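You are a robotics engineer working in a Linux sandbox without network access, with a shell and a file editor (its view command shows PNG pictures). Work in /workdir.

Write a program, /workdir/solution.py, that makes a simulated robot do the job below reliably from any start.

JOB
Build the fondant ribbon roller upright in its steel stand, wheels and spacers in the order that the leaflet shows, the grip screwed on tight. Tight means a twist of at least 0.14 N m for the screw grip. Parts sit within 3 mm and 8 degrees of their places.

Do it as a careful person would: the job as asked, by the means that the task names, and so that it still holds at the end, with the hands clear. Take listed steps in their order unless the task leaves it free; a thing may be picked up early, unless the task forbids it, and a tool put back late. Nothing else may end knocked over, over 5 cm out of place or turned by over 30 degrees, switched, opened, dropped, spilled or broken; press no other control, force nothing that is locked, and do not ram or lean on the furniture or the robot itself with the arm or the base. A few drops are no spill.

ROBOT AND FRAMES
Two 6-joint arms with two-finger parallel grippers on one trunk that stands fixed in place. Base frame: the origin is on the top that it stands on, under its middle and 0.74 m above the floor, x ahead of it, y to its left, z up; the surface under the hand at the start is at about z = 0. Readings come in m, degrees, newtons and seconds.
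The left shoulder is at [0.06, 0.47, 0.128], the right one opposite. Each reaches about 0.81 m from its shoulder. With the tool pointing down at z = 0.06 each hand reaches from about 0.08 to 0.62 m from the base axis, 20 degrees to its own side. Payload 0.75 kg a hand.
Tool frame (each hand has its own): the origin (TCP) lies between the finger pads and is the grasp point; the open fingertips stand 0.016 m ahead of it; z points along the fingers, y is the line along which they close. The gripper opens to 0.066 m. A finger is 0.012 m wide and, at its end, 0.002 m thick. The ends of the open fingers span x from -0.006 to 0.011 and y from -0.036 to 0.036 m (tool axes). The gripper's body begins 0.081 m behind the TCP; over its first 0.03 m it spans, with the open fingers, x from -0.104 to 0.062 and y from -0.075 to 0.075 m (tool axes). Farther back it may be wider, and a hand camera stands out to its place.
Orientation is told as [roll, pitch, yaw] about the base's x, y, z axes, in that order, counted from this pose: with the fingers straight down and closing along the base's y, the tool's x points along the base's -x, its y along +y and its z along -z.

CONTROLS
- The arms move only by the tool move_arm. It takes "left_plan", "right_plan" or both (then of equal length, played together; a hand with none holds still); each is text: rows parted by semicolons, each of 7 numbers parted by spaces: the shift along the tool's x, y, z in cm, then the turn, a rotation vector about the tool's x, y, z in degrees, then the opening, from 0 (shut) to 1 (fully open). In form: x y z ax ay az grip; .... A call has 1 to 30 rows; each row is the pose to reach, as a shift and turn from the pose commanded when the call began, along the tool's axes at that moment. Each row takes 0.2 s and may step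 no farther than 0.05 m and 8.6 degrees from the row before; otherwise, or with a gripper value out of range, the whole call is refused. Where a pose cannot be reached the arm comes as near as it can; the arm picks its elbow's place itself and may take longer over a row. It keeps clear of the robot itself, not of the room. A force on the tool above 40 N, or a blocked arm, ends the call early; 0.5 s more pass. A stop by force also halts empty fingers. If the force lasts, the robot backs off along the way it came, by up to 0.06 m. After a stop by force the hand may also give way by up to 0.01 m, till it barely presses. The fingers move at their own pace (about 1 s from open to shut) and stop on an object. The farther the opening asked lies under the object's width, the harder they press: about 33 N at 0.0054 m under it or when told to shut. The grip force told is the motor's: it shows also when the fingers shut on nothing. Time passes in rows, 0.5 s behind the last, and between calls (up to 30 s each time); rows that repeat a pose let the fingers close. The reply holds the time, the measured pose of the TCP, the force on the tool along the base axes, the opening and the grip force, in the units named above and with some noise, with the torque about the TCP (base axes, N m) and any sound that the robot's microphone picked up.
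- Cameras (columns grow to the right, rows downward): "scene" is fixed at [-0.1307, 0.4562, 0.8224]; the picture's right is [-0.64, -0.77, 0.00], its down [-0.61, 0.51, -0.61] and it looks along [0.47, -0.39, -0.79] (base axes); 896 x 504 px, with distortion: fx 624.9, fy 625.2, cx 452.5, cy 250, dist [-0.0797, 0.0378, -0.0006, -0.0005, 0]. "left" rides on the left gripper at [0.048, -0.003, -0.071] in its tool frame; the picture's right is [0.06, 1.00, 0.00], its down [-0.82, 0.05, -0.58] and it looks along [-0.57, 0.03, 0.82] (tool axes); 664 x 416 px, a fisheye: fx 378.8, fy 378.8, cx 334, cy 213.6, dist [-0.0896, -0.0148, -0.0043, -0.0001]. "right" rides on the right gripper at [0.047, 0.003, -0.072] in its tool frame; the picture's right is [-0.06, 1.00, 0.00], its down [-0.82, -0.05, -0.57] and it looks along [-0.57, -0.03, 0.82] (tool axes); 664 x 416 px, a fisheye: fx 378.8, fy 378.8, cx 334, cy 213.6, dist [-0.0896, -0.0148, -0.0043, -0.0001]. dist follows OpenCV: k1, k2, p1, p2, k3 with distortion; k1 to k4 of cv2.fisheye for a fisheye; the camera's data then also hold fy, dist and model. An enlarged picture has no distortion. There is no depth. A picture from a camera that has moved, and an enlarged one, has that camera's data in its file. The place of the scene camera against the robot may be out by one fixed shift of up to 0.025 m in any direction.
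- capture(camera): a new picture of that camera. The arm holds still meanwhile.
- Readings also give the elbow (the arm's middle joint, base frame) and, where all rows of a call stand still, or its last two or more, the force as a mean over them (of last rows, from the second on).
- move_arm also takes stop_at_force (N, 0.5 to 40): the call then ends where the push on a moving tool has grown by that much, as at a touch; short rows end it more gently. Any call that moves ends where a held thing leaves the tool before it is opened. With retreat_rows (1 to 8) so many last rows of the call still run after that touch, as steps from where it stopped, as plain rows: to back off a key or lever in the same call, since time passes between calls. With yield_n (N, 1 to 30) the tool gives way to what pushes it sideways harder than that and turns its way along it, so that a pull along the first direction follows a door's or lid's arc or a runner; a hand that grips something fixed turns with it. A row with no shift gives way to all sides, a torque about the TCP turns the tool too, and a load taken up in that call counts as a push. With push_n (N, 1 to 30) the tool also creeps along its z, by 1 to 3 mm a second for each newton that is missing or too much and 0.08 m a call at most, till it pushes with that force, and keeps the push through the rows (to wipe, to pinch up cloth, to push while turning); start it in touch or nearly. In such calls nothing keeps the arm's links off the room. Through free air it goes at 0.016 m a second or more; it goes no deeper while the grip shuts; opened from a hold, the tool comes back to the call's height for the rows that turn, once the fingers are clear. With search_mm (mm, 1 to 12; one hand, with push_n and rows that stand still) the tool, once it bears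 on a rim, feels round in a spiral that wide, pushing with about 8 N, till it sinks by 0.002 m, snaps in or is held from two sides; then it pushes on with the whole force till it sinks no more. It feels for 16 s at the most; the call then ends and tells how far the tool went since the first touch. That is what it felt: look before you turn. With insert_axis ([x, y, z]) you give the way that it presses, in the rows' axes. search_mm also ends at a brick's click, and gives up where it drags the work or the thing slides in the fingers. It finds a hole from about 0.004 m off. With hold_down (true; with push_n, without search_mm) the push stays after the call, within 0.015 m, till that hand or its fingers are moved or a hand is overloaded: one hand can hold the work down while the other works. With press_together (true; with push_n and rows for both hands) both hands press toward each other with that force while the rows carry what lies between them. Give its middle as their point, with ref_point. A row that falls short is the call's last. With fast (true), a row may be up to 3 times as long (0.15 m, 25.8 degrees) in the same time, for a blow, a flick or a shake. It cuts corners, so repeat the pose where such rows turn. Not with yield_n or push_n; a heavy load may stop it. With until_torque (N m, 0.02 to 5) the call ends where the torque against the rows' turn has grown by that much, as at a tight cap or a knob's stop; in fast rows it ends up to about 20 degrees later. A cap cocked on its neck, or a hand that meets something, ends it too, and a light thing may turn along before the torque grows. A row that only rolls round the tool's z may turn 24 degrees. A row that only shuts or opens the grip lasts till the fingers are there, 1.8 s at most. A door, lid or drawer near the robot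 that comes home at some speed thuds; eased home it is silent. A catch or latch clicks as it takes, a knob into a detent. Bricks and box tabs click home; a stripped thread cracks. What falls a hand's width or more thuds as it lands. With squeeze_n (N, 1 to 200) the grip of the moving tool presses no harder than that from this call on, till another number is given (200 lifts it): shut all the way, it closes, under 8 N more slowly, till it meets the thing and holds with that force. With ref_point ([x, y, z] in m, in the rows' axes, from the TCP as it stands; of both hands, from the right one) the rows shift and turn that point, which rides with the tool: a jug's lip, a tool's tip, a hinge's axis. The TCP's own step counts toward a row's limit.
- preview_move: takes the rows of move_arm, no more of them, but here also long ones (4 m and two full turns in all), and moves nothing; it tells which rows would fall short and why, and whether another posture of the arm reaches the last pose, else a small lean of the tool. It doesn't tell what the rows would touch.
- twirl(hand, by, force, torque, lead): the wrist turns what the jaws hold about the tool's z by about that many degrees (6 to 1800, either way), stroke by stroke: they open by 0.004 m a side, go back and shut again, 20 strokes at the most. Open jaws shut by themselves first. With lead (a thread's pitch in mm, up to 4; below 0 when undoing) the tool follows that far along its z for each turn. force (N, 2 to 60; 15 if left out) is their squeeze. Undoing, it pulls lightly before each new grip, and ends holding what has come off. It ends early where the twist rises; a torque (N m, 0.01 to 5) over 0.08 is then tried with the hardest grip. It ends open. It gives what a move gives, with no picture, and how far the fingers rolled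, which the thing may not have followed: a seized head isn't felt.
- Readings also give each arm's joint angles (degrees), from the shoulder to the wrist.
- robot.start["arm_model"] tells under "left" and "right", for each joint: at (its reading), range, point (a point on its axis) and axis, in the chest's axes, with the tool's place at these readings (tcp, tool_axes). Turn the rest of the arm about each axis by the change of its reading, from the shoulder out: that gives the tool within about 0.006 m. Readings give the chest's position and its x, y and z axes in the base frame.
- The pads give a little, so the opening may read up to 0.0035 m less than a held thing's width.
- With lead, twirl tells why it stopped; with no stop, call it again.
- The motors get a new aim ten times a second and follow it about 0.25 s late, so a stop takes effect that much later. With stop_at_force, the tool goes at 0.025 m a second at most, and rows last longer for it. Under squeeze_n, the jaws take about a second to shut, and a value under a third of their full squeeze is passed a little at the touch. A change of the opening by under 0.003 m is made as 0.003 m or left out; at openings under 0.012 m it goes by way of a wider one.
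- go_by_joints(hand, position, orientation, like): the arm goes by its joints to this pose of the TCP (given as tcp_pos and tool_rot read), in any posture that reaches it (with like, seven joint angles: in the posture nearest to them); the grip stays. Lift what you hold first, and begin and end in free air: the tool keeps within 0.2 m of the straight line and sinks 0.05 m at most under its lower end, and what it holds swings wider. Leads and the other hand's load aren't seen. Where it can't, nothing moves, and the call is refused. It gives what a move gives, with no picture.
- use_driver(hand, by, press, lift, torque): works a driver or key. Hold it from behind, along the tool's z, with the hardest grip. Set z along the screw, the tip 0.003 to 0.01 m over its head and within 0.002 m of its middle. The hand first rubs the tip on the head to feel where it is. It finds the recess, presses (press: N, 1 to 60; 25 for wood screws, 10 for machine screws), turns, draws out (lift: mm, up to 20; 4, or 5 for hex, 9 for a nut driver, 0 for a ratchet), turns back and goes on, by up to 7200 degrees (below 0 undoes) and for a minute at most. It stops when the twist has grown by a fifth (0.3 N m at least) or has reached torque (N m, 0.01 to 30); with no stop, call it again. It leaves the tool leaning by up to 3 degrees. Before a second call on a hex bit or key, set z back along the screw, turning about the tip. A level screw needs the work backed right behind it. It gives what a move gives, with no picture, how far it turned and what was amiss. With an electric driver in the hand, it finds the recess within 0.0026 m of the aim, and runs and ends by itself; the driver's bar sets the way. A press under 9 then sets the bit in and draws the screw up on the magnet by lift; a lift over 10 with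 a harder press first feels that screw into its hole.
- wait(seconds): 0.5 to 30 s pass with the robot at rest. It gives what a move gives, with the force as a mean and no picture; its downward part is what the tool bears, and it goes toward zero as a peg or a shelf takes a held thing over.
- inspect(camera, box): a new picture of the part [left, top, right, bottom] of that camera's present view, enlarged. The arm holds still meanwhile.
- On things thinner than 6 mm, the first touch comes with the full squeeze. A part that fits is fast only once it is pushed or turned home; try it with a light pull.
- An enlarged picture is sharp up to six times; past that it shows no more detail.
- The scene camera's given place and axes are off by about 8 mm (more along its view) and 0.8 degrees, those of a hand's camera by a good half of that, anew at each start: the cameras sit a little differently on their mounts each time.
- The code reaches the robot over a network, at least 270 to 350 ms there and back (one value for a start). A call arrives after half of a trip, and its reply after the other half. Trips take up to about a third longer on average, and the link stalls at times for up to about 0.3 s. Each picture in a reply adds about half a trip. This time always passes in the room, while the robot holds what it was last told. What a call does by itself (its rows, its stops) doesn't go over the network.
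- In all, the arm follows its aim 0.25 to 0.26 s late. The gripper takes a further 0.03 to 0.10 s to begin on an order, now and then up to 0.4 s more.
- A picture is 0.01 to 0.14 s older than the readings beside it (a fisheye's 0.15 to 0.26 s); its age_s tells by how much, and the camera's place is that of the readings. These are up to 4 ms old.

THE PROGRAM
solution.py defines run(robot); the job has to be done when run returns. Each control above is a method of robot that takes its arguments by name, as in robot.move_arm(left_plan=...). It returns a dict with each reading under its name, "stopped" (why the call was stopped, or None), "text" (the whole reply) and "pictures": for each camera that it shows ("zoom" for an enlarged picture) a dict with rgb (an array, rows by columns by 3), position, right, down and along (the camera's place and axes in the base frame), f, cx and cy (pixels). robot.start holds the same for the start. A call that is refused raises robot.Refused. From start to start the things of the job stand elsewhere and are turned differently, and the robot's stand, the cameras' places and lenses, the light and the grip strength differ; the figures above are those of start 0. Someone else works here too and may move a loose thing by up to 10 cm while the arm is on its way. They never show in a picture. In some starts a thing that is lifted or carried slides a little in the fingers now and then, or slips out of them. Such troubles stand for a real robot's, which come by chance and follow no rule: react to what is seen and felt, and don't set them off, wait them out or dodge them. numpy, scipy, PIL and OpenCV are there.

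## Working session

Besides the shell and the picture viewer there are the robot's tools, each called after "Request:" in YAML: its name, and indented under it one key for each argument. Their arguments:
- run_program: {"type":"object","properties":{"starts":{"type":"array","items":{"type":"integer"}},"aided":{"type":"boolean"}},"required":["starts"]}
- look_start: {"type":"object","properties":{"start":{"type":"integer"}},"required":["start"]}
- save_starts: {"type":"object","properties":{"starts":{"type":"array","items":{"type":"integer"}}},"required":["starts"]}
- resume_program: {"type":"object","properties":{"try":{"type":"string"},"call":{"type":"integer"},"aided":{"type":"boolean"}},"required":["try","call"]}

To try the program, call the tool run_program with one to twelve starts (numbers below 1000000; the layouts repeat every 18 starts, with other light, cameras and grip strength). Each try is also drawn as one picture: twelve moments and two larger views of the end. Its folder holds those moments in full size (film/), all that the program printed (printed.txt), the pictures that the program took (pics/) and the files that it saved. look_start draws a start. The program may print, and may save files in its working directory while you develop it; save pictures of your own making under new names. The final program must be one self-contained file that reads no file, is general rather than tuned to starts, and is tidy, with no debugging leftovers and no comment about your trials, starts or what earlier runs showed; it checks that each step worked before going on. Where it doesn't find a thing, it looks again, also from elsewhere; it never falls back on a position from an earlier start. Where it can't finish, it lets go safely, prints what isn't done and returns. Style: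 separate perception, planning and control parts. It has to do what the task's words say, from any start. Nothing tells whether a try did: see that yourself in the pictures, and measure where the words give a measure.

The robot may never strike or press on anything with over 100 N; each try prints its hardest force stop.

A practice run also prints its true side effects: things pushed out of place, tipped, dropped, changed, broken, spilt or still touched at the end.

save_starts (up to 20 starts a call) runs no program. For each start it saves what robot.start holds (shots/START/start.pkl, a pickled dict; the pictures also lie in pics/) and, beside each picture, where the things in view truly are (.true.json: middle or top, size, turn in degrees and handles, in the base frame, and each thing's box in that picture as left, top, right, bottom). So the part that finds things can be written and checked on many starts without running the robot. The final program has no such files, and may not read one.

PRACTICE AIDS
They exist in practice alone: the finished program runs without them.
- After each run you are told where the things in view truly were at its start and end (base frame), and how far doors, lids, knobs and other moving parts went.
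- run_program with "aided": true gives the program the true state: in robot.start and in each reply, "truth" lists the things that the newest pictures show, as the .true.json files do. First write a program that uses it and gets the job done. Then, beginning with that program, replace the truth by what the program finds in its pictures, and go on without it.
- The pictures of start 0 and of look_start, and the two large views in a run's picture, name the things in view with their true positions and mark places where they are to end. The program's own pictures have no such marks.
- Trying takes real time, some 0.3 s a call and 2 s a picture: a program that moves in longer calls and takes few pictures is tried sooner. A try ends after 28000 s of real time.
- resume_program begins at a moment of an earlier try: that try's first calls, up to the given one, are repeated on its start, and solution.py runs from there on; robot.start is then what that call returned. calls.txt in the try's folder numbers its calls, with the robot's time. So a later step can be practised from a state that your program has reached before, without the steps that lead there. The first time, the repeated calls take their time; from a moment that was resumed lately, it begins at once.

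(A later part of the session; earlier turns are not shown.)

```bash
cd /workdir; wc -l src/*.py; cat src/s_job.py
```

```text
    33 src/a_head.py
   132 src/b_geometry.py
   204 src/c_shapes.py
   218 src/d_view.py
    72 src/e_rings.py
   118 src/f_calib.py
   242 src/g_parts.py
    52 src/h_clutter.py
   145 src/k_room.py
   150 src/l_grasps.py
    68 src/m_paths.py
    49 src/n_looks.py
   248 src/p_control.py
   347 src/s_job.py
  2078 total
# ----------------------------------------------------------------------------
# The job
# ----------------------------------------------------------------------------

ATTEMPTS = 7  # for each part
STROKE = 110 * DEG  # while screwing, the last joint goes from minus this to plus this
SNUG, TIGHT = 0.08, 0.19  # N m; the job asks for at least 0.14


class Job:
    def __init__(self, robot):
        self.arms = [Arm(robot, side) for side in ("left", "right")]
        self.chains = [arm.chain for arm in self.arms]
        self.middle = np.array([0.28, 0.0, PEG_SEAT])  # of the work
        self.scene = self.busy = self.hold = None
        self.tips = {"left": [], "right": []}  # where each hand has seen the rod's tip

    # Getting about

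    def heights(self):
        return self.scene.heights(without=self.hold and self.hold.part)

    def travel(self, arm, joints):
        """Brings one arm to a posture, after parking the other one."""
        if self.busy not in (None, arm):
            self.park(self.busy)
        self.busy = arm
        if np.abs(joints - arm.joints()).max() < DEG:
            return
        if self.scene is None:
            path = sweep(arm.chain, [arm.joints(), joints])
        else:
            path = route(arm.chain, self.heights(), arm.joints(), joints, arm.width(), self.hold and self.hold.load())
        arm.follow(path)
        if length((arm.pose() - arm.chain.pose(joints))[:3, 3]) > 0.025:
            raise Trouble(f"the {arm.side} hand did not get where it was sent")

    def park(self, arm):
        self.travel(arm, parking_posture(arm))
        self.busy = None

    # Looking round

    def visit(self, arm, aim, station):
        """Two views from a station, a sidestep apart; none if it is out of reach."""
        views = []
        for joints in station_postures(arm, aim, station):
            self.travel(arm, joints)
            views.append(arm.look())
        return views

    def look_at(self, part, arm, tool, rise):
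        """A view of a part from about this far above a tool pose."""
        self.travel(arm, lookout(arm, self.heights(), tool, [rise], to_world(part.pose, skin(part.kind)[0][::5])))
        return arm.look()

    def survey(self):
        """The first look round, which also calibrates the arms."""
        surveyor, views = Surveyor([arm.calibration for arm in self.arms]), []
        left, right = self.arms
        for arm in self.arms:
            self.park(arm)
        for stops in ([(left, STATIONS[0]), (right, STATIONS[0])], *([(arm, each) for each in STATIONS[1:]] for arm in (right, left))):
            for arm, station in stops:
                for view in self.visit(arm, self.middle, station):
                    views.append(view)
                    surveyor.add(view)
            known = [mark.place for mark in surveyor.landmarks if len(mark.seen) > 1]
            if len(known) > 4:
                self.middle = (np.min(known, 0) + np.max(known, 0)) / 2
        self.map_out(views, [Part(mark.kind, frame(mark.place)) for mark in surveyor.rings()])

    def look_again(self):
        """Finds anew where everything loose is, and whether the next part has got to its place after all."""
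        scene, views = self.scene, []
        for arm in sorted(self.arms, key=lambda arm: arm is not self.busy):
            for station in STATIONS:
                views += self.visit(arm, self.middle, station)
        kind, seat = ORDER[len(scene.built)], scene.seat()
        rises = np.arange(0, scene.tip()[2] - seat[2, 3], 3 * MM) if kind is GRIP else [0]
        self.map_out(views, [Part(kind, shifted(seat, UP * rise)) for rise in rises] + scene.loose)
        for part in scene.loose:
            if part.kind is kind and kind is not GRIP and np.allclose(part.pose[2], seat[2]) and scene.on_axis(part):
                scene.add_built(part)

    def map_out(self, views, guesses):
        """Makes the scene from the views; while something is missing, it looks from further places too."""
        scene, loose = self.scene, []
        for further in [[]] + FURTHER_LOOKS:
            for x, y, yaw in further:
                views += self.visit(self.arms[y < 0], np.array([x, y, PEG_SEAT]), (0, 0, yaw, -15, 0))
            if scene is None:
                stand = find_stand(views)
                if stand is None:
                    continue
                scene = Scene(stand)
            wanted = ORDER[len(scene.built):]
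            loose = find_parts(wanted, loose + guesses, views, [scene.stand] + scene.built)
            if len(loose) == len(wanted):
                break
        if scene is None:
            raise Trouble("the stand was not found")
        scene.update(loose, find_clutter(list(zip(views[::2], views[1::2]))))
        self.scene = scene
        trace("map", parts=len(loose), views=len(views), odd=[(p.kind.name, p.pose[:3, 3] / MM, p.pose[:3, 2]) for p in loose if not scene.on_peg(p)])

    # Taking and putting down

    def grasp(self, part, step):
        """Looks at a part from above, then shuts the fingers on it as the step says."""
        arm, kind = self.arms[step.arm], part.kind
        arm.opening = opening_for(step.grasp) / FULL_GAP
        view, others = self.look_at(part, arm, step.tool, HOVER), shapes_near(part, self.scene.parts())
        fit = refit(kind, part.pose, [view], 2.5, others)
        trace("take", view, kind, fit, part.pose, others, arm=arm.side, tilt=np.arccos(-step.tool[2, 2]) / DEG, rest=step.rest is not None)
        if likeness(kind, fit, [view], others) < PLAUSIBLE:
            raise Trouble(f"the {kind.name} is not where it was")
        if upright(part.pose):
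            tool = shifted(step.tool, fit.pose[:3, 3] - part.pose[:3, 3])
        else:
            tool = fit.pose @ inverse(part.pose) @ step.tool
        part.pose, pinch = fit.pose, to_world(tool, PINCH)
        if length((arm.pose() - tool)[:2, 3]) > 0.012:
            self.travel(arm, arm.above(tool, HOVER))
        arm.glide(arm.chain.pose(arm.above(tool, 0.015)))
        arm.centre(PINCH, pinch)
        arm.glide(frame(pinch, tool[:3, :3] if step.grasp is SCREWING_GRASP else arm.pose()[:3, :3]) @ frame(-PINCH), 0.005)
        arm.centre(PINCH, pinch)
        miss = to_world(arm.pose(), PINCH) - pinch
        arm.set_fingers(0.0)
        trace("shut", miss=miss / MM, gap=arm.gap())
        self.hold = Hold(arm, part, step)
        if not self.hold.firm():
            raise Trouble(f"the fingers did not get the {kind.name}")

    def let_go(self, rise):
        hold, self.hold = self.hold, None
        hold.arm.set_fingers(opening_for(hold.grasp))
        hold.arm.rise(rise)

    def placing(self, goal, spins=SPINS):
        hold = self.hold
        return best_placing(hold.arm.chain, self.heights(), goal, hold.held, opening_for(hold.grasp), spins)

    def put_down(self, rests, blind=False):
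        """Lets go of the held part in one of these resting poses, or as little above it as the fingers allow."""
        hold, arm = self.hold, self.hold.arm
        drops = np.repeat(np.arange(5) * 4 * MM, len(rests))
        poses = shifted(np.reshape(rests * 5, (-1, 4, 4)), np.outer(drops, UP))
        pose = self.placing(Goal(poses, poses[:, 2, 3] + HOVER, drops))
        self.travel(arm, arm.above(hold.tool_for(pose), HOVER))
        if not blind:
            hold.check()
        arm.glide(shifted(hold.tool_for(pose), UP * 0.012))
        arm.glide(shifted(hold.tool_for(pose), -UP * MM), 0.003)
        rest = min(rests, key=lambda rest: length((rest - pose)[:2, 2:].ravel()))
        hold.part.pose = shifted(rest, (hold.pose() - pose)[:3, 3] * [1, 1, 0])
        trace("down", miss=(hold.pose() - pose)[:3, 3] / MM, drop=(pose - rest)[2, 3] / MM)
        self.let_go(HOVER)

    def set_aside(self):
        """Puts the held part on a free spot of the top, any way that it will rest."""
        self.put_down(resting_poses(self.hold.part.kind, self.heights()), blind=True)

    def fetch(self, kind, goal):
        """Gets a part of this kind into a hand that can bring it to the goal, regrasping it where need be."""
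        for _ in range(5):
            if self.hold is None:
                part = next((part for part in self.scene.loose if part.kind is kind), None)
                if part is None:
                    raise Trouble(f"no loose {kind.name} was found")
                self.grasp(part, plan_step(self.chains, self.scene, part, goal))
                self.hold.arm.rise(HOVER, 0.008)
            if self.hold.rest is None:
                return
            self.put_down([self.hold.rest])
        raise Trouble(f"the {kind.name} could not be taken the right way")

    # Building

    def look_past(self, pose, points):
        """Brings the held part near a pose, so that the camera sees points beyond it; checks the part and returns the view."""
        hold = self.hold
        self.travel(hold.arm, lookout(hold.arm, self.heights(), hold.tool_for(pose), (0.015, 0.03, 0.05), points, hold))
        return hold.check()

    def into_stand(self, goal):
        """Lowers the held spindle's shank into the stand's socket."""
        hold, arm, stand = self.hold, self.hold.arm, self.scene.stand
        rim = to_world(stand.pose, circle(0.03, STAND.height, 12)[0])
        for _ in range(2):  # the first look tells how to turn the wrist
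            pose = self.placing(goal, SPINS[::6])
            over = frame(np.r_[pose[:2, 3], STAND.height + 6 * MM], pose[:3, :3])
            self.look_past(over, rim)
            view = hold.check_shank(rim)
        fit = fit_shape(STAND.shape, stand.pose, [view], freedom((1.5, 1.5, 0), (0, 0, 1)), [(SPINDLE.shape, hold.pose())])
        trace("stand", view, STAND, fit, stand.pose)
        hold.bring_over(fit.pose @ inverse(stand.pose) @ over, check=False)
        hold.lower(STAND.height - 0.011)
        if hold.pose()[2, 3] > STAND.height - 5 * MM:
            trace("rim", miss=(hold.pose() - pose)[:3, 3] / MM)
            arm.feel_for_hole()
        for height, depth in ((pose[2, 3], 5 * MM), (None, 0.012)):
            hold.check(others=[(STAND.shape, stand.pose)])
            trace("in", miss=(hold.pose() - pose)[:3, 3] / MM)
            if hold.pose()[2, 3] > STAND.height - depth:
                raise Trouble("the spindle did not go into the socket")
            if height:
                hold.lower(height)

    def over_rod(self, goal):
        """Brings the held part's hole to just over the rod's tip; returns the pose at which to let go."""
        hold, tip, axes = self.hold, self.scene.tip(), self.placing(goal)[:3, :3]
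        view = self.look_past(frame(tip + UP * 5 * MM, axes), tip + circle(9 * MM, -2 * MM, 12)[0])
        pose = self.placing(Goal(frame(goal.poses[:, :3, 3], axes), goal.entry), SPINS[:1])
        fit = fit_shape(ROD_TIP, frame(tip), [view], freedom((2, 2, 0)), [(hold.part.kind.shape, view.tool @ hold.held)])
        trace("tip", view, ROD_TIP, fit, frame(tip))
        hold.bring_over(frame(fit.pose[:3, 3] + UP * 5 * MM, axes))
        return pose

    def onto_rod(self, goal):
        """Lowers the held ring along the rod."""
        hold, scene = self.hold, self.scene
        pose = self.over_rod(goal)
        for _ in range(3):
            hold.arm.sink(hold.pose()[2, 3] - pose[2, 3])
            hold.check(others=[(SPINDLE.shape, scene.axis)])
            offset = hold.pose()[:3, 3] - scene.tip()
            trace("in", miss=(hold.pose() - pose)[:3, 3] / MM, drop=(pose - scene.seat())[2, 3] / MM)
            if offset[2] > -4 * MM or length(offset[:2]) > 7 * MM:
                raise Trouble(f"the {hold.part.kind.name} did not go onto the rod")
            if hold.pose()[2, 3] - pose[2, 3] < 0.012:
                return

    def confirm(self, part, arm, least):
        """Sees that a part lies in its place, with at least this likeness."""
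        scene = self.scene
        part.pose, others = scene.seat(), [(other.kind.shape, other.pose) for other in scene.built[:1] or [scene.stand]]
        view = self.look_at(part, arm, arm.pose(), 0.0)
        fit = fit_shape(part.kind.shape, part.pose, [view], freedom((1.5, 1.5, 2)), others)
        trace("built", view, part.kind, fit, part.pose, others)
        if likeness(part.kind, fit, [view], others) < least or (fit.pose - part.pose)[2, 3] > 4 * MM:
            raise Trouble(f"the {part.kind.name} is not seen in its place")
        scene.add_built(part)

    def mount(self, kind):
        """Brings the spindle or a ring to its place."""
        goal = goal_of(kind, self.scene)
        if self.hold is None:
            self.fetch(kind, goal)
        part, arm = self.hold.part, self.hold.arm
        (self.into_stand if kind is SPINDLE else self.onto_rod)(goal)
        self.let_go(self.scene.tip()[2] + 0.045 - arm.pose()[2, 3])
        self.confirm(part, arm, LIKELY / 2)  # it has just been seen going in

    def screw_down(self):
        """Turns the grip, stroke by stroke with a light squeeze, until it bites; then tightens it with the full one."""
        hold, arm = self.hold, self.hold.arm
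        arm.screw(hold.pose(), -STROKE)
        arm.glide(shifted(arm.pose(), -UP * MM))
        start = np.r_[arm.chain.joints(hold.part.pose @ SCREWING_GRASP.pose, stretch=True)[:5], -STROKE]
        for _ in range(16):
            snug = arm.screw(hold.pose(), STROKE, THREAD_PITCH, until_torque=SNUG)
            trace("stroke", snug=snug, spin=arm.joints()[5] / DEG, at=(hold.pose() - self.scene.seat())[:3, 3] / MM, f=arm.reply[arm.side + "_contact_force"], t=arm.reply[arm.side + "_torque"], gap=arm.gap())
            arm.set_fingers(opening_for(hold.grasp))
            arm.follow(sweep(arm.chain, [arm.joints(), start], 0.042))
            arm.set_fingers(0.0, squeeze=200 if snug else 15)
            hold.held = inverse(SCREWING_GRASP.pose)
            if not hold.firm():
                raise Trouble("the fingers did not get the screw grip")
            if snug:
                tight = arm.screw(hold.pose(), -STROKE / 2, step=1.5 * DEG, until_torque=TIGHT)
                trace("tighten", tight=tight, spin=arm.joints()[5] / DEG)
                if tight:
                    return
        raise Trouble("the screw grip does not come tight")

    def screw_on_grip(self):
        scene, goal = self.scene, goal_of(GRIP, self.scene)
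        started = [part for part in scene.loose if scene.on_axis(part)]
        if self.hold is None and started:
            self.grasp(started[0], plan_regrip(self.chains, scene, started[0]))
        else:
            if self.hold is None:
                self.fetch(GRIP, goal)
            pose = self.over_rod(goal)
            checkpoint(self, "over")
            self.hold.arm.glide(shifted(self.hold.arm.pose(), UP * ((pose - self.hold.pose())[2, 3] - MM)), 0.002)
            trace("in", miss=(self.hold.pose() - pose)[:3, 3] / MM, force=self.hold.arm.reply[self.hold.arm.side + "_contact_force"])
        grip, arm = self.hold.part, self.hold.arm
        grip.pose = frame(np.r_[scene.axis[:2, 3], self.hold.pose()[2, 3]])
        try:
            self.screw_down()
        finally:
            self.let_go(HOVER)
        self.confirm(grip, arm, PLAUSIBLE)

    # Setbacks

    def get_clear(self):
        """Lifts the working hand away from the work, with the part if it still holds that."""
        arm = self.busy
        if arm is not None:
            if not (self.hold and self.hold.firm()):
                self.hold = None
                arm.set_fingers(np.clip(arm.gap() + 0.016, 0.04, FULL_GAP))
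            arm.rise(max(0.21 - arm.pose()[2, 3], 0.02), 0.008)

    def recover(self):
        """After a setback: a part in the hand gets a second try, then a new grasp; else everything is looked at again."""
        self.get_clear()
        if self.hold:
            self.hold.setbacks += 1
            if self.hold.setbacks < 3:
                return
            self.set_aside()
        for arm in self.arms:
            arm.opening = 1.0
        self.look_again()

    def reach_stage(self, count):
        """Works, with several attempts, until the scene is known and the first count parts are in their places."""
        for attempt in range(ATTEMPTS):
            try:
                if self.scene is None:
                    self.survey()
                elif attempt:
                    self.recover()
                if len(self.scene.built) < count:
                    kind = ORDER[count - 1]
                    self.screw_on_grip() if kind is GRIP else self.mount(kind)
                return
            except Trouble as trouble:
                print(f"Step {count}: {trouble}.")
                trace("trouble", job=self)
        raise Trouble(f"the {ORDER[count - 1].name} could not be put in its place")

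    def withdraw(self):
        """Puts down whatever is still held, and takes the hands away."""
        if self.hold:
            self.get_clear()
        if self.hold:
            self.set_aside()
        if self.busy:
            self.park(self.busy)
```

```bash
cd /workdir; cat src/p_control.py src/l_grasps.py
```

```text
# ----------------------------------------------------------------------------
# Control: soft joints with friction
# ----------------------------------------------------------------------------


class Friction:
    """How far each joint's command has to lead its reading; learnt from every free move.

    The lead is a sum of: a constant, sag under load, friction, and friction that grows with load.
    """

    TYPICAL = np.array([[0, 0, 0.20, 0], [0, -0.19, 0.60, 0.07], [0, -0.10, 0.45, 0],
                        [0, -0.2, 0.12, 0.7], [0, 0, 0.22, 0], [0, 0, 0.23, 0]]) * DEG
    DOUBT = np.array([[0.02, 0, 0.06, 0], [0.1, 0.04, 0.15, 0.02], [0.1, 0.04, 0.15, 0],
                      [0.02, 0.2, 0.06, 0.2], [0.02, 0.2, 0.06, 0], [0.02, 0, 0.06, 0]]) * DEG
    NOISE = 0.15 * DEG

    def __init__(self, chain):
        self.chain = chain
        self.weights = self.TYPICAL.copy()
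        self.doubt = np.array([np.diag(row**2) for row in self.DOUBT])

    def terms(self, joints, heading):
        load = self.chain.load(joints)
        return np.stack([np.ones(6), load, heading, heading * np.abs(load)], 1)

    def lead(self, joints, heading):
        return np.sum(self.terms(joints, heading) * self.weights, 1)

    def learn(self, joints, heading, lead, moved):
        terms = self.terms(joints, heading)
        surprise = lead - self.lead(joints, heading)
        for k in np.flatnonzero(moved & (np.abs(surprise) < 5 * self.NOISE)):
            spread = self.doubt[k] @ terms[k]
            gain = spread / (terms[k] @ spread + self.NOISE**2)
            self.weights[k] += gain * surprise[k]
            self.doubt[k] -= np.outer(gain, spread)


class Arm:
    """One arm. Poses and joint angles that go in and out are true ones, not readings."""

    LONGEST_ROW = 0.044  # as a stride, it also keeps a row's turn under 8.6 degrees

    def __init__(self, robot, side):
        self.robot, self.side, self.reply = robot, side, robot.start
        self.outward = 1 if side == "left" else -1
        self.read_chain = Chain(np.add(robot.start["chest position"], robot.start["arm_model"][side]["point"][1]))
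        self.calibration = Calibration(self.read_chain, self.read_pose(), robot.start["pictures"][side])
        self.chain = self.calibration.chain
        self.first_view = View(robot.start["pictures"][side], self.calibration, self.gap())
        self.friction = Friction(self.read_chain)
        self.opening = 1.0
        self.synchronise()

    def read_pose(self):
        turn = Rotation.from_euler("xyz", self.reply[self.side + "_tool_rot"], degrees=True)
        return frame(self.reply[self.side + "_tcp_pos"], turn.as_matrix() @ FINGERS_DOWN)

    def readings(self):
        return self.read_chain.joints(self.read_pose(), stretch=True)

    def joints(self):
        return self.readings() + self.calibration.offsets

    def pose(self):
        return self.chain.pose(self.joints())

    def gap(self):
        return self.reply[self.side + "_finger_gap"]

    def width(self):
        """How far apart the fingers may be during the next move."""
        return max(self.gap(), self.opening * FULL_GAP)

    def look(self):
        return View(self.robot.capture(camera=self.side)["pictures"][self.side], self.calibration, self.gap())

    def outlook(self, joints):
        """A view without a picture of its own: it tells what the camera would see in this posture."""
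        view = copy.copy(self.first_view)
        view.joints, view.fingers = joints - self.calibration.offsets, finger_solids(self.width())
        view.place()
        return view

    def look_closely(self, points):
        """An enlarged picture of the part of the hand's view that holds these points."""
        pixels = self.outlook(self.joints()).project(points)
        low, high = np.clip([pixels.min(0) - 15, pixels.max(0) + 15], 0, self.first_view.rgb.shape[1::-1]).astype(int).tolist()
        return View(self.robot.inspect(camera=self.side, box=low + high)["pictures"]["zoom"], self.calibration, self.gap())

    def synchronise(self):
        """Makes the robot's commanded pose known again, by commanding the place where the arm is."""
        self.heading = np.zeros(6)
        self.command = self.readings() + self.friction.lead(self.readings(), self.heading)
        pose = self.read_chain.pose(self.command)
        angles = Rotation.from_matrix(pose[:3, :3] @ FINGERS_DOWN).as_euler("xyz", degrees=True)
        self.reply = self.robot.go_by_joints(hand=self.side, position=pose[:3, 3].tolist(), orientation=angles.tolist(),
                                             like=list(self.reply[self.side + "_joint angles"]))

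    def send(self, commands, **options):
        """Plays joint commands as rows, adding rows where a step would be too long."""
        rows = [self.command]
        for command in commands:
            splits = (np.linspace(rows[-1], command, count) for count in itertools.count(2))
            rows += list(next(split for split in splits if strides(self.read_chain, split).max() < self.LONGEST_ROW)[1:])
        for chunk in np.array_split(np.array(rows[1:]), (len(rows) - 2) // 30 + 1):
            steps = inverse(self.read_chain.pose(self.command)) @ self.read_chain.pose(chunk)
            numbers = np.c_[steps[:, :3, 3] * 100, rotation_vector(steps[:, :3, :3]) / DEG, [self.opening] * len(chunk)]
            plan = "; ".join(" ".join(f"{number:.4f}" for number in row) for row in numbers)
            self.reply = self.robot.move_arm(**{self.side + "_plan": plan}, **options)
            self.command = chunk[-1]
            if self.reply["stopped"]:
                stopped = self.reply["stopped"]
                self.synchronise()
                raise Stopped(f"the {self.side} arm stopped: {stopped}")

    def follow(self, path, bias=0.0, **options):
        """Runs along a path of joint angles, each command leading by what friction and sag will take."""
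        held, commands, run = self.readings(), [], np.zeros(6)
        for joints in path - self.calibration.offsets:
            moving = np.abs(joints - held) > 0.08 * DEG
            heading = np.where(moving, np.sign(joints - held), self.heading)
            run = np.where(heading == self.heading, run, 0) + moving * np.abs(joints - held)
            bias = np.where(heading == self.heading, bias, 0)
            self.heading, held = heading, np.where(moving, joints, held)
            commands.append(held + self.friction.lead(held, heading) + bias)
        self.send(commands + commands[-1:], **options)
        if not options:
            self.friction.learn(self.readings(), self.heading, self.command - self.readings(), run > DEG)

    def checked(self, path):
        if not self.chain.allowed(path, 12 * DEG).all():
            raise Trouble(f"a move lies out of the {self.side} arm's reach")
        return path

    def glide(self, pose, step=0.012):
        """Moves the tool straight to a pose; joints that go on as before keep the lead that they have shown to need."""
        bias = self.command - self.readings() - self.friction.lead(self.readings(), self.heading)
        self.follow(self.checked(straight(self.chain, self.pose(), pose, step)), np.clip(bias, -0.15 * DEG, 0.15 * DEG))

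    def above(self, pose, height):
        joints = raised(self.chain, pose, height, slack=8 * DEG)
        if joints is None:
            raise Trouble(f"the {self.side} hand cannot get high enough")
        return joints

    def rise(self, height, step=0.012):
        self.glide(self.chain.pose(self.above(self.pose(), height)), step)

    def centre(self, point, target):
        """Brings a point of the tool frame straight over a target, with the wrist alone: its joints stick least."""
        for _ in range(3):
            lever = self.pose()[:3, :3] @ point
            miss = (target - self.pose()[:3, 3] - lever)[:2]
            if length(miss) < 0.7 * MM:
                break
            jacobian = self.chain.jacobian(self.joints())[:, 3:5]
            effect = (jacobian[:3] + np.cross(jacobian[3:].T, lever).T)[:2]
            change = np.r_[0, 0, 0, np.linalg.solve(effect.T @ effect + 0.03**2 * np.eye(2), effect.T @ miss), 0]
            heading = np.where(np.abs(change) > 0.03 * DEG, np.sign(change), self.heading)
            turned = self.readings() + change + self.friction.lead(self.readings(), 0.85 * heading)
            command = np.where(heading == self.heading, self.command + change, turned)
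            self.heading = heading
            self.send([command, command])

    def feel_for_hole(self):
        """Lets the robot feel round for a hole under the held part, and push the part in."""
        with contextlib.suppress(Stopped):
            self.send([self.command] * 2, push_n=6, search_mm=4, insert_axis=(-UP @ self.read_pose()[:3, :3]).tolist())
            self.synchronise()

    def twist(self):
        """How hard the tool turns clockwise, as seen from above, with the wrist's own friction; N m."""
        return self.reply[self.side + "_torque"][2]

    def screw(self, axis, angle, **options):
        """Screws the tool down about the z axis of a pose; tells whether a rising twist stopped it."""
        try:
            self.follow(self.checked(helix(self.chain, self.pose(), axis, angle)), **options)
        except Stopped as stop:
            if "torque" not in str(stop):
                raise
            return True
        return False

    def set_fingers(self, gap, squeeze=200):
        self.opening = gap / FULL_GAP
        self.send([self.command] * 2, squeeze_n=squeeze)


class Hold:
    """A part in a hand."""

    def __init__(self, arm, part, step):
        self.arm, self.part, self.grasp, self.rest = arm, part, step.grasp, step.rest
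        self.held = inverse(arm.pose()) @ part.pose  # the part's pose in the tool frame
        self.setbacks = 0

    def firm(self):
        return self.arm.opening == 0 and abs(self.arm.gap() - self.grasp.width) < 6 * MM

    def pose(self):
        return self.arm.pose() @ self.held

    def tool_for(self, pose):
        return pose @ inverse(self.held)

    def load(self):
        return to_world(self.held, np.vstack([solid.surface(10 * MM) for solid in self.part.kind.shape.solids]))

    def check(self, others=()):
        """Makes sure that the part is still between the fingers, and sees how it sits there now; returns the view."""
        kind = self.part.kind
        if not self.firm():
            raise Trouble(f"the fingers do not hold the {kind.name}")
        view = self.arm.look()
        fit = fit_in_hand(kind, self.held, view, others)
        trace("hand", view, kind, fit, view.tool @ self.held, others)
        if likeness(kind, fit, [view], others) < PLAUSIBLE:
            raise Trouble(f"the {kind.name} cannot be made out between the fingers")
        self.held = inverse(view.tool) @ fit.pose
        return view

    def check_shank(self, points):
        """Sees in an enlarged picture, which shows the given points too, how the held spindle's shank is turned."""
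        view = self.arm.look_closely(np.vstack([points, to_world(self.pose(), circle(0.018, FLANGE_TOP, 8)[0])]))
        fit = fit_shank(view.tool @ self.held, view)
        trace("shank", view, SHANK, fit, view.tool @ self.held, [(SPINDLE.shape.__class__().round(30, 58, 62), fit.pose)])
        if fit.support < 0.3:
            raise Trouble("the spindle's shank cannot be made out")
        self.held = inverse(view.tool) @ fit.pose
        return view

    def lower(self, height):
        """Takes the part slowly down until it should be at this height; the soft joints give way if it meets something."""
        self.arm.glide(shifted(self.arm.pose(), UP * (height - self.pose()[2, 3])), 0.004)

    def bring_over(self, pose, check=True):
        """Brings the part to a pose from just above it, where it may be checked once more."""
        self.arm.glide(shifted(self.tool_for(pose), UP * 6 * MM), 0.008)
        if check:
            self.check()
        self.arm.glide(self.tool_for(pose), 0.004)
        self.arm.centre(self.held[:3, 3], pose[:3, 3])
        trace("over", miss=(self.pose()[:3, 3] - pose[:3, 3]) / MM, turn=rotation_vector((self.pose() @ inverse(pose))[:3, :3]) / DEG)


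# ----------------------------------------------------------------------------
# Planning: grasps, and the steps that bring a part to its place
# ----------------------------------------------------------------------------

Grasp = namedtuple("Grasp", "pose width cost final", defaults=[False])  # pose: the tool in the part's frame; final: fit for mounting it
Goal = namedtuple("Goal", "poses entry")  # where a part may be let go, best first; it comes down from the height entry
HOVER = 0.05  # the hands come down on loose parts from this far above
SPINS = frame(axes=about(2, np.arange(24) * 15 * DEG))


def grasp_across(height, width, lean, depth, cost=0.0, final=False, x=PAD_X):
    """Fingers on either side of a part's axis at this height, leaning from it by lean degrees; lengths in mm."""
    return Grasp(frame(UP * height * MM, tool_axes(0, lean * DEG)) @ frame([-x, 0, -depth * MM]), width * MM, cost, final)


SCREWING_GRASP = grasp_across(17, 27.7, 0, 8, final=True, x=0.0)


def grasps_of(part):
    kind, steep = part.kind, [sign * lean for lean in (35, 42, 50, 57) for sign in (-1, 1)]
    if kind is SPINDLE:
        return ([grasp_across(height, 12, lean, 8, cost + abs(lean) / 10, final=lean == 0)
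                 for height, cost in ((110, 0), (132, 1)) for lean in (0, -10, 10, -20, 20)]
                + [grasp_across(76, 12, lean, 8, 4) for lean in steep]
                + [grasp_across(69, 12, lean, 8) for lean in (-110, -90, -70, 70, 90, 110)])
    if kind is GRIP:
        by_ends = [Grasp(frame(UP * 23.6 * MM, about(0, sign * np.pi / 2)) @ frame([-PAD_X, 0, -7.5 * MM]), 47.3 * MM, 1.5)
                   for sign in (-1, 1)]
        return ([SCREWING_GRASP] + by_ends + [grasp_across(32, 27.7, lean, 8, 0.5) for lean in (-20, 20, -160, 160, 180)]
                + [grasp_across(26, 27.7, lean, 8) for lean in steep + [-140, -130, 130, 140]]
                + [grasp_across(height, 27.7, lean, depth, cost + abs(height - 24) / 15) for height in (13, 24, 36)
                   for lean in (-110, -90, -70, 70, 90, 110) for depth, cost in ((8, 0), (12, 1.5))])
    leans = [0, -10, 10, -20, 20, -30, 30] + [-42, 42, -50, 50, -90, 90] * (not Scene.on_peg(part))
    return [grasp_across(kind.height / MM / 2, kind.width / MM, lean, depth, cost + min(abs(lean), 50) / 10, final=True)
            for lean in leans for depth, cost in ((8, 0), (11.5, 1.5), (14.5, 4))]


def opening_for(grasp):
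    return min(grasp.width + 16 * MM, FULL_GAP)


def goal_of(kind, scene):
    """Where the next part may be let go: rings slide the last of the way, and the grip is set on the rod's tip."""
    if kind is SPINDLE:
        return Goal(scene.seat() @ frame(np.outer((1, 8, 15), UP) * MM), STAND.height + 0.02)
    entry = scene.tip()[2] + 0.012
    if kind is GRIP:
        return Goal(frame([scene.tip() - UP * 3 * MM]), entry)
    poses = scene.seat() @ frame(np.outer((3, 7, 11, 15, 20, 26, 33), UP) * MM)
    return Goal(poses[poses[:, 2, 3] < entry - 0.02], entry)


def posture_costs(chain, tools, rise, heights, gap):
    """How awkward each tool pose is; infinite where it, or the way down to it from rise above, is out of reach or blocked."""
    joints, above = chain.joints(tools), chain.joints(shifted(tools, np.multiply.outer(rise, UP)))
    costs = np.full(len(tools), np.inf)
    possible = chain.allowed(joints) & chain.allowed(above) & (np.abs(above - joints).max(-1) < 50 * DEG)
    possible &= np.abs(tools[:, 2, 1]) < np.sin(25 * DEG)
    if possible.any():
        fingers, body = heights.rooms(chain, joints[possible], gap)
        spare = np.minimum(np.minimum(above - chain.LOW, chain.HIGH - above), np.minimum(joints - chain.LOW, chain.HIGH - joints))
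        costs[possible] = (np.interp(fingers / MM, [-1, 0, 2, 4, 7], [np.inf, 5, 2, 0.5, 0])
                           + np.interp(body / MM, [2, 4, 7, 10, 14, 20, 28], [np.inf, 12, 6, 3, 1.5, 0.5, 0])
                           + np.sum(np.maximum(1 - spare[possible] / (20 * DEG), 0), 1) * 2
                           + np.abs(joints[possible, 5]) / np.pi + 12 * np.abs(tools[possible, 2, 1]))
    return np.nan_to_num(costs, nan=np.inf, posinf=np.inf)


def level_y(pose):
    """The pose turned about its own z axis so that, if it leans, its y axis is level."""
    if upright(pose):
        return pose
    y = unit(np.cross(UP, pose[:3, 2]))
    return frame(pose[:3, 3], np.c_[np.cross(y, pose[:3, 2]), y, pose[:3, 2]])


def cost_table(chains, heights, poses, grasps, rise=HOVER):
    """Posture costs by a part's pose, arm, grasp and turn about the part's axis."""
    spun = np.array([level_y(pose) for pose in poses])[:, None] @ SPINS
    rise = np.repeat(np.broadcast_to(rise, len(poses)), len(SPINS))
    table = [[posture_costs(chain, (spun @ grasp.pose).reshape(-1, 4, 4), rise, heights, opening_for(grasp)).reshape(spun.shape[:2])
              for grasp in grasps] for chain in chains]
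    return np.moveaxis(np.array(table), 2, 0)


def resting_poses(kind, heights):
    """Poses in which a part can be put down on the way, to be taken again otherwise."""
    poses = []
    for spot in heights.free_spots(kind.width / 2 + 0.02):
        poses.append(frame(spot))
        if kind in (SPINDLE, GRIP, WIDE_SPACER):
            lean, height = RESTS[kind][0]
            poses += [frame(spot + UP * height, about(2, yaw) @ about(1, lean)) @ frame(-middle_of(kind))
                      for yaw in np.arange(8) * np.pi / 4]
    axis = np.linspace(0, kind.height, 8)[:, None] * UP
    return [pose for pose in poses
            if not heights.levels[-1][heights.cells(to_world(pose, axis))].max() > HeightMap.MARGINS[-1] + MM]


Step = namedtuple("Step", "arm grasp tool rest")  # take the part with the tool here; put it down at rest, unless that is None


def plan_step(chains, scene, part, goal):
    """The next step on the cheapest way of a part to its goal: straight there, or by one or two regrasps."""
    grasps, heights = grasps_of(part), scene.heights(without=part)
    own = np.array([grasp.cost for grasp in grasps])
    taking = cost_table(chains, scene.heights_for_taking(part), [part.pose], grasps)[0]
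    placing = cost_table(chains, heights, goal.poses, grasps, goal.entry - goal.poses[:, 2, 3])
    placing = (placing + 0.6 * np.arange(len(placing))[:, None, None, None]).min(0)
    placing = placing.reshape(placing.shape[:2] + (4, 6)).min(2).max(2) if part.kind is SPINDLE else placing.min(2)
    placing[:, [not grasp.final for grasp in grasps]] = np.inf
    regrasp = 20.0 if part.kind in RINGS else 10.0
    onward, rests = [placing], [None]
    if (taking.min(2) + own + placing).min() > regrasp:
        poses = resting_poses(part.kind, heights)
        if poses:
            resting = cost_table(chains, heights, poses, grasps).min(3)
            after = placing
            for _ in range(2):
                via = resting + (resting + own + after).min((1, 2))[:, None, None] + regrasp
                after = np.minimum(placing, via.min(0))
            onward, rests = onward + list(via), rests + poses
    total = np.array(onward) + taking.min(2) + own
    if not np.isfinite(total.min()):
        raise Trouble(f"no hand has room to move the {part.kind.name}")
    rest, arm, grasp = np.unravel_index(total.argmin(), total.shape)
    tool = level_y(part.pose) @ SPINS[taking[arm, grasp].argmin()] @ grasps[grasp].pose
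    return Step(arm, grasps[grasp], tool, rests[rest])


def plan_regrip(chains, scene, grip):
    """The step that takes hold of the screw grip where it sits on the rod."""
    costs = cost_table(chains, scene.heights(without=grip), [grip.pose], [SCREWING_GRASP], 5 * MM)[0, :, 0]
    if not np.isfinite(costs.min()):
        raise Trouble("no hand reaches the screw grip on the rod")
    arm, spin = np.unravel_index(costs.argmin(), costs.shape)
    return Step(arm, SCREWING_GRASP, grip.pose @ SPINS[spin] @ SCREWING_GRASP.pose, None)


def best_placing(chain, heights, goal, held, gap, spins=SPINS):
    """Of a goal's poses, turned about their axes, the one that the arm reaches best with the part as it is held."""
    poses = goal.poses[:, None] @ spins
    rise = (goal.entry - poses[..., 2, 3]).ravel()
    costs = posture_costs(chain, (poses @ inverse(held)).reshape(-1, 4, 4), rise, heights, gap).reshape(poses.shape[:2])
    costs += 0.6 * np.arange(len(poses))[:, None]
    if not np.isfinite(costs.min()):
        raise Trouble("the hand has no room to put the part down")
    return poses[np.unravel_index(costs.argmin(), costs.shape)]
```

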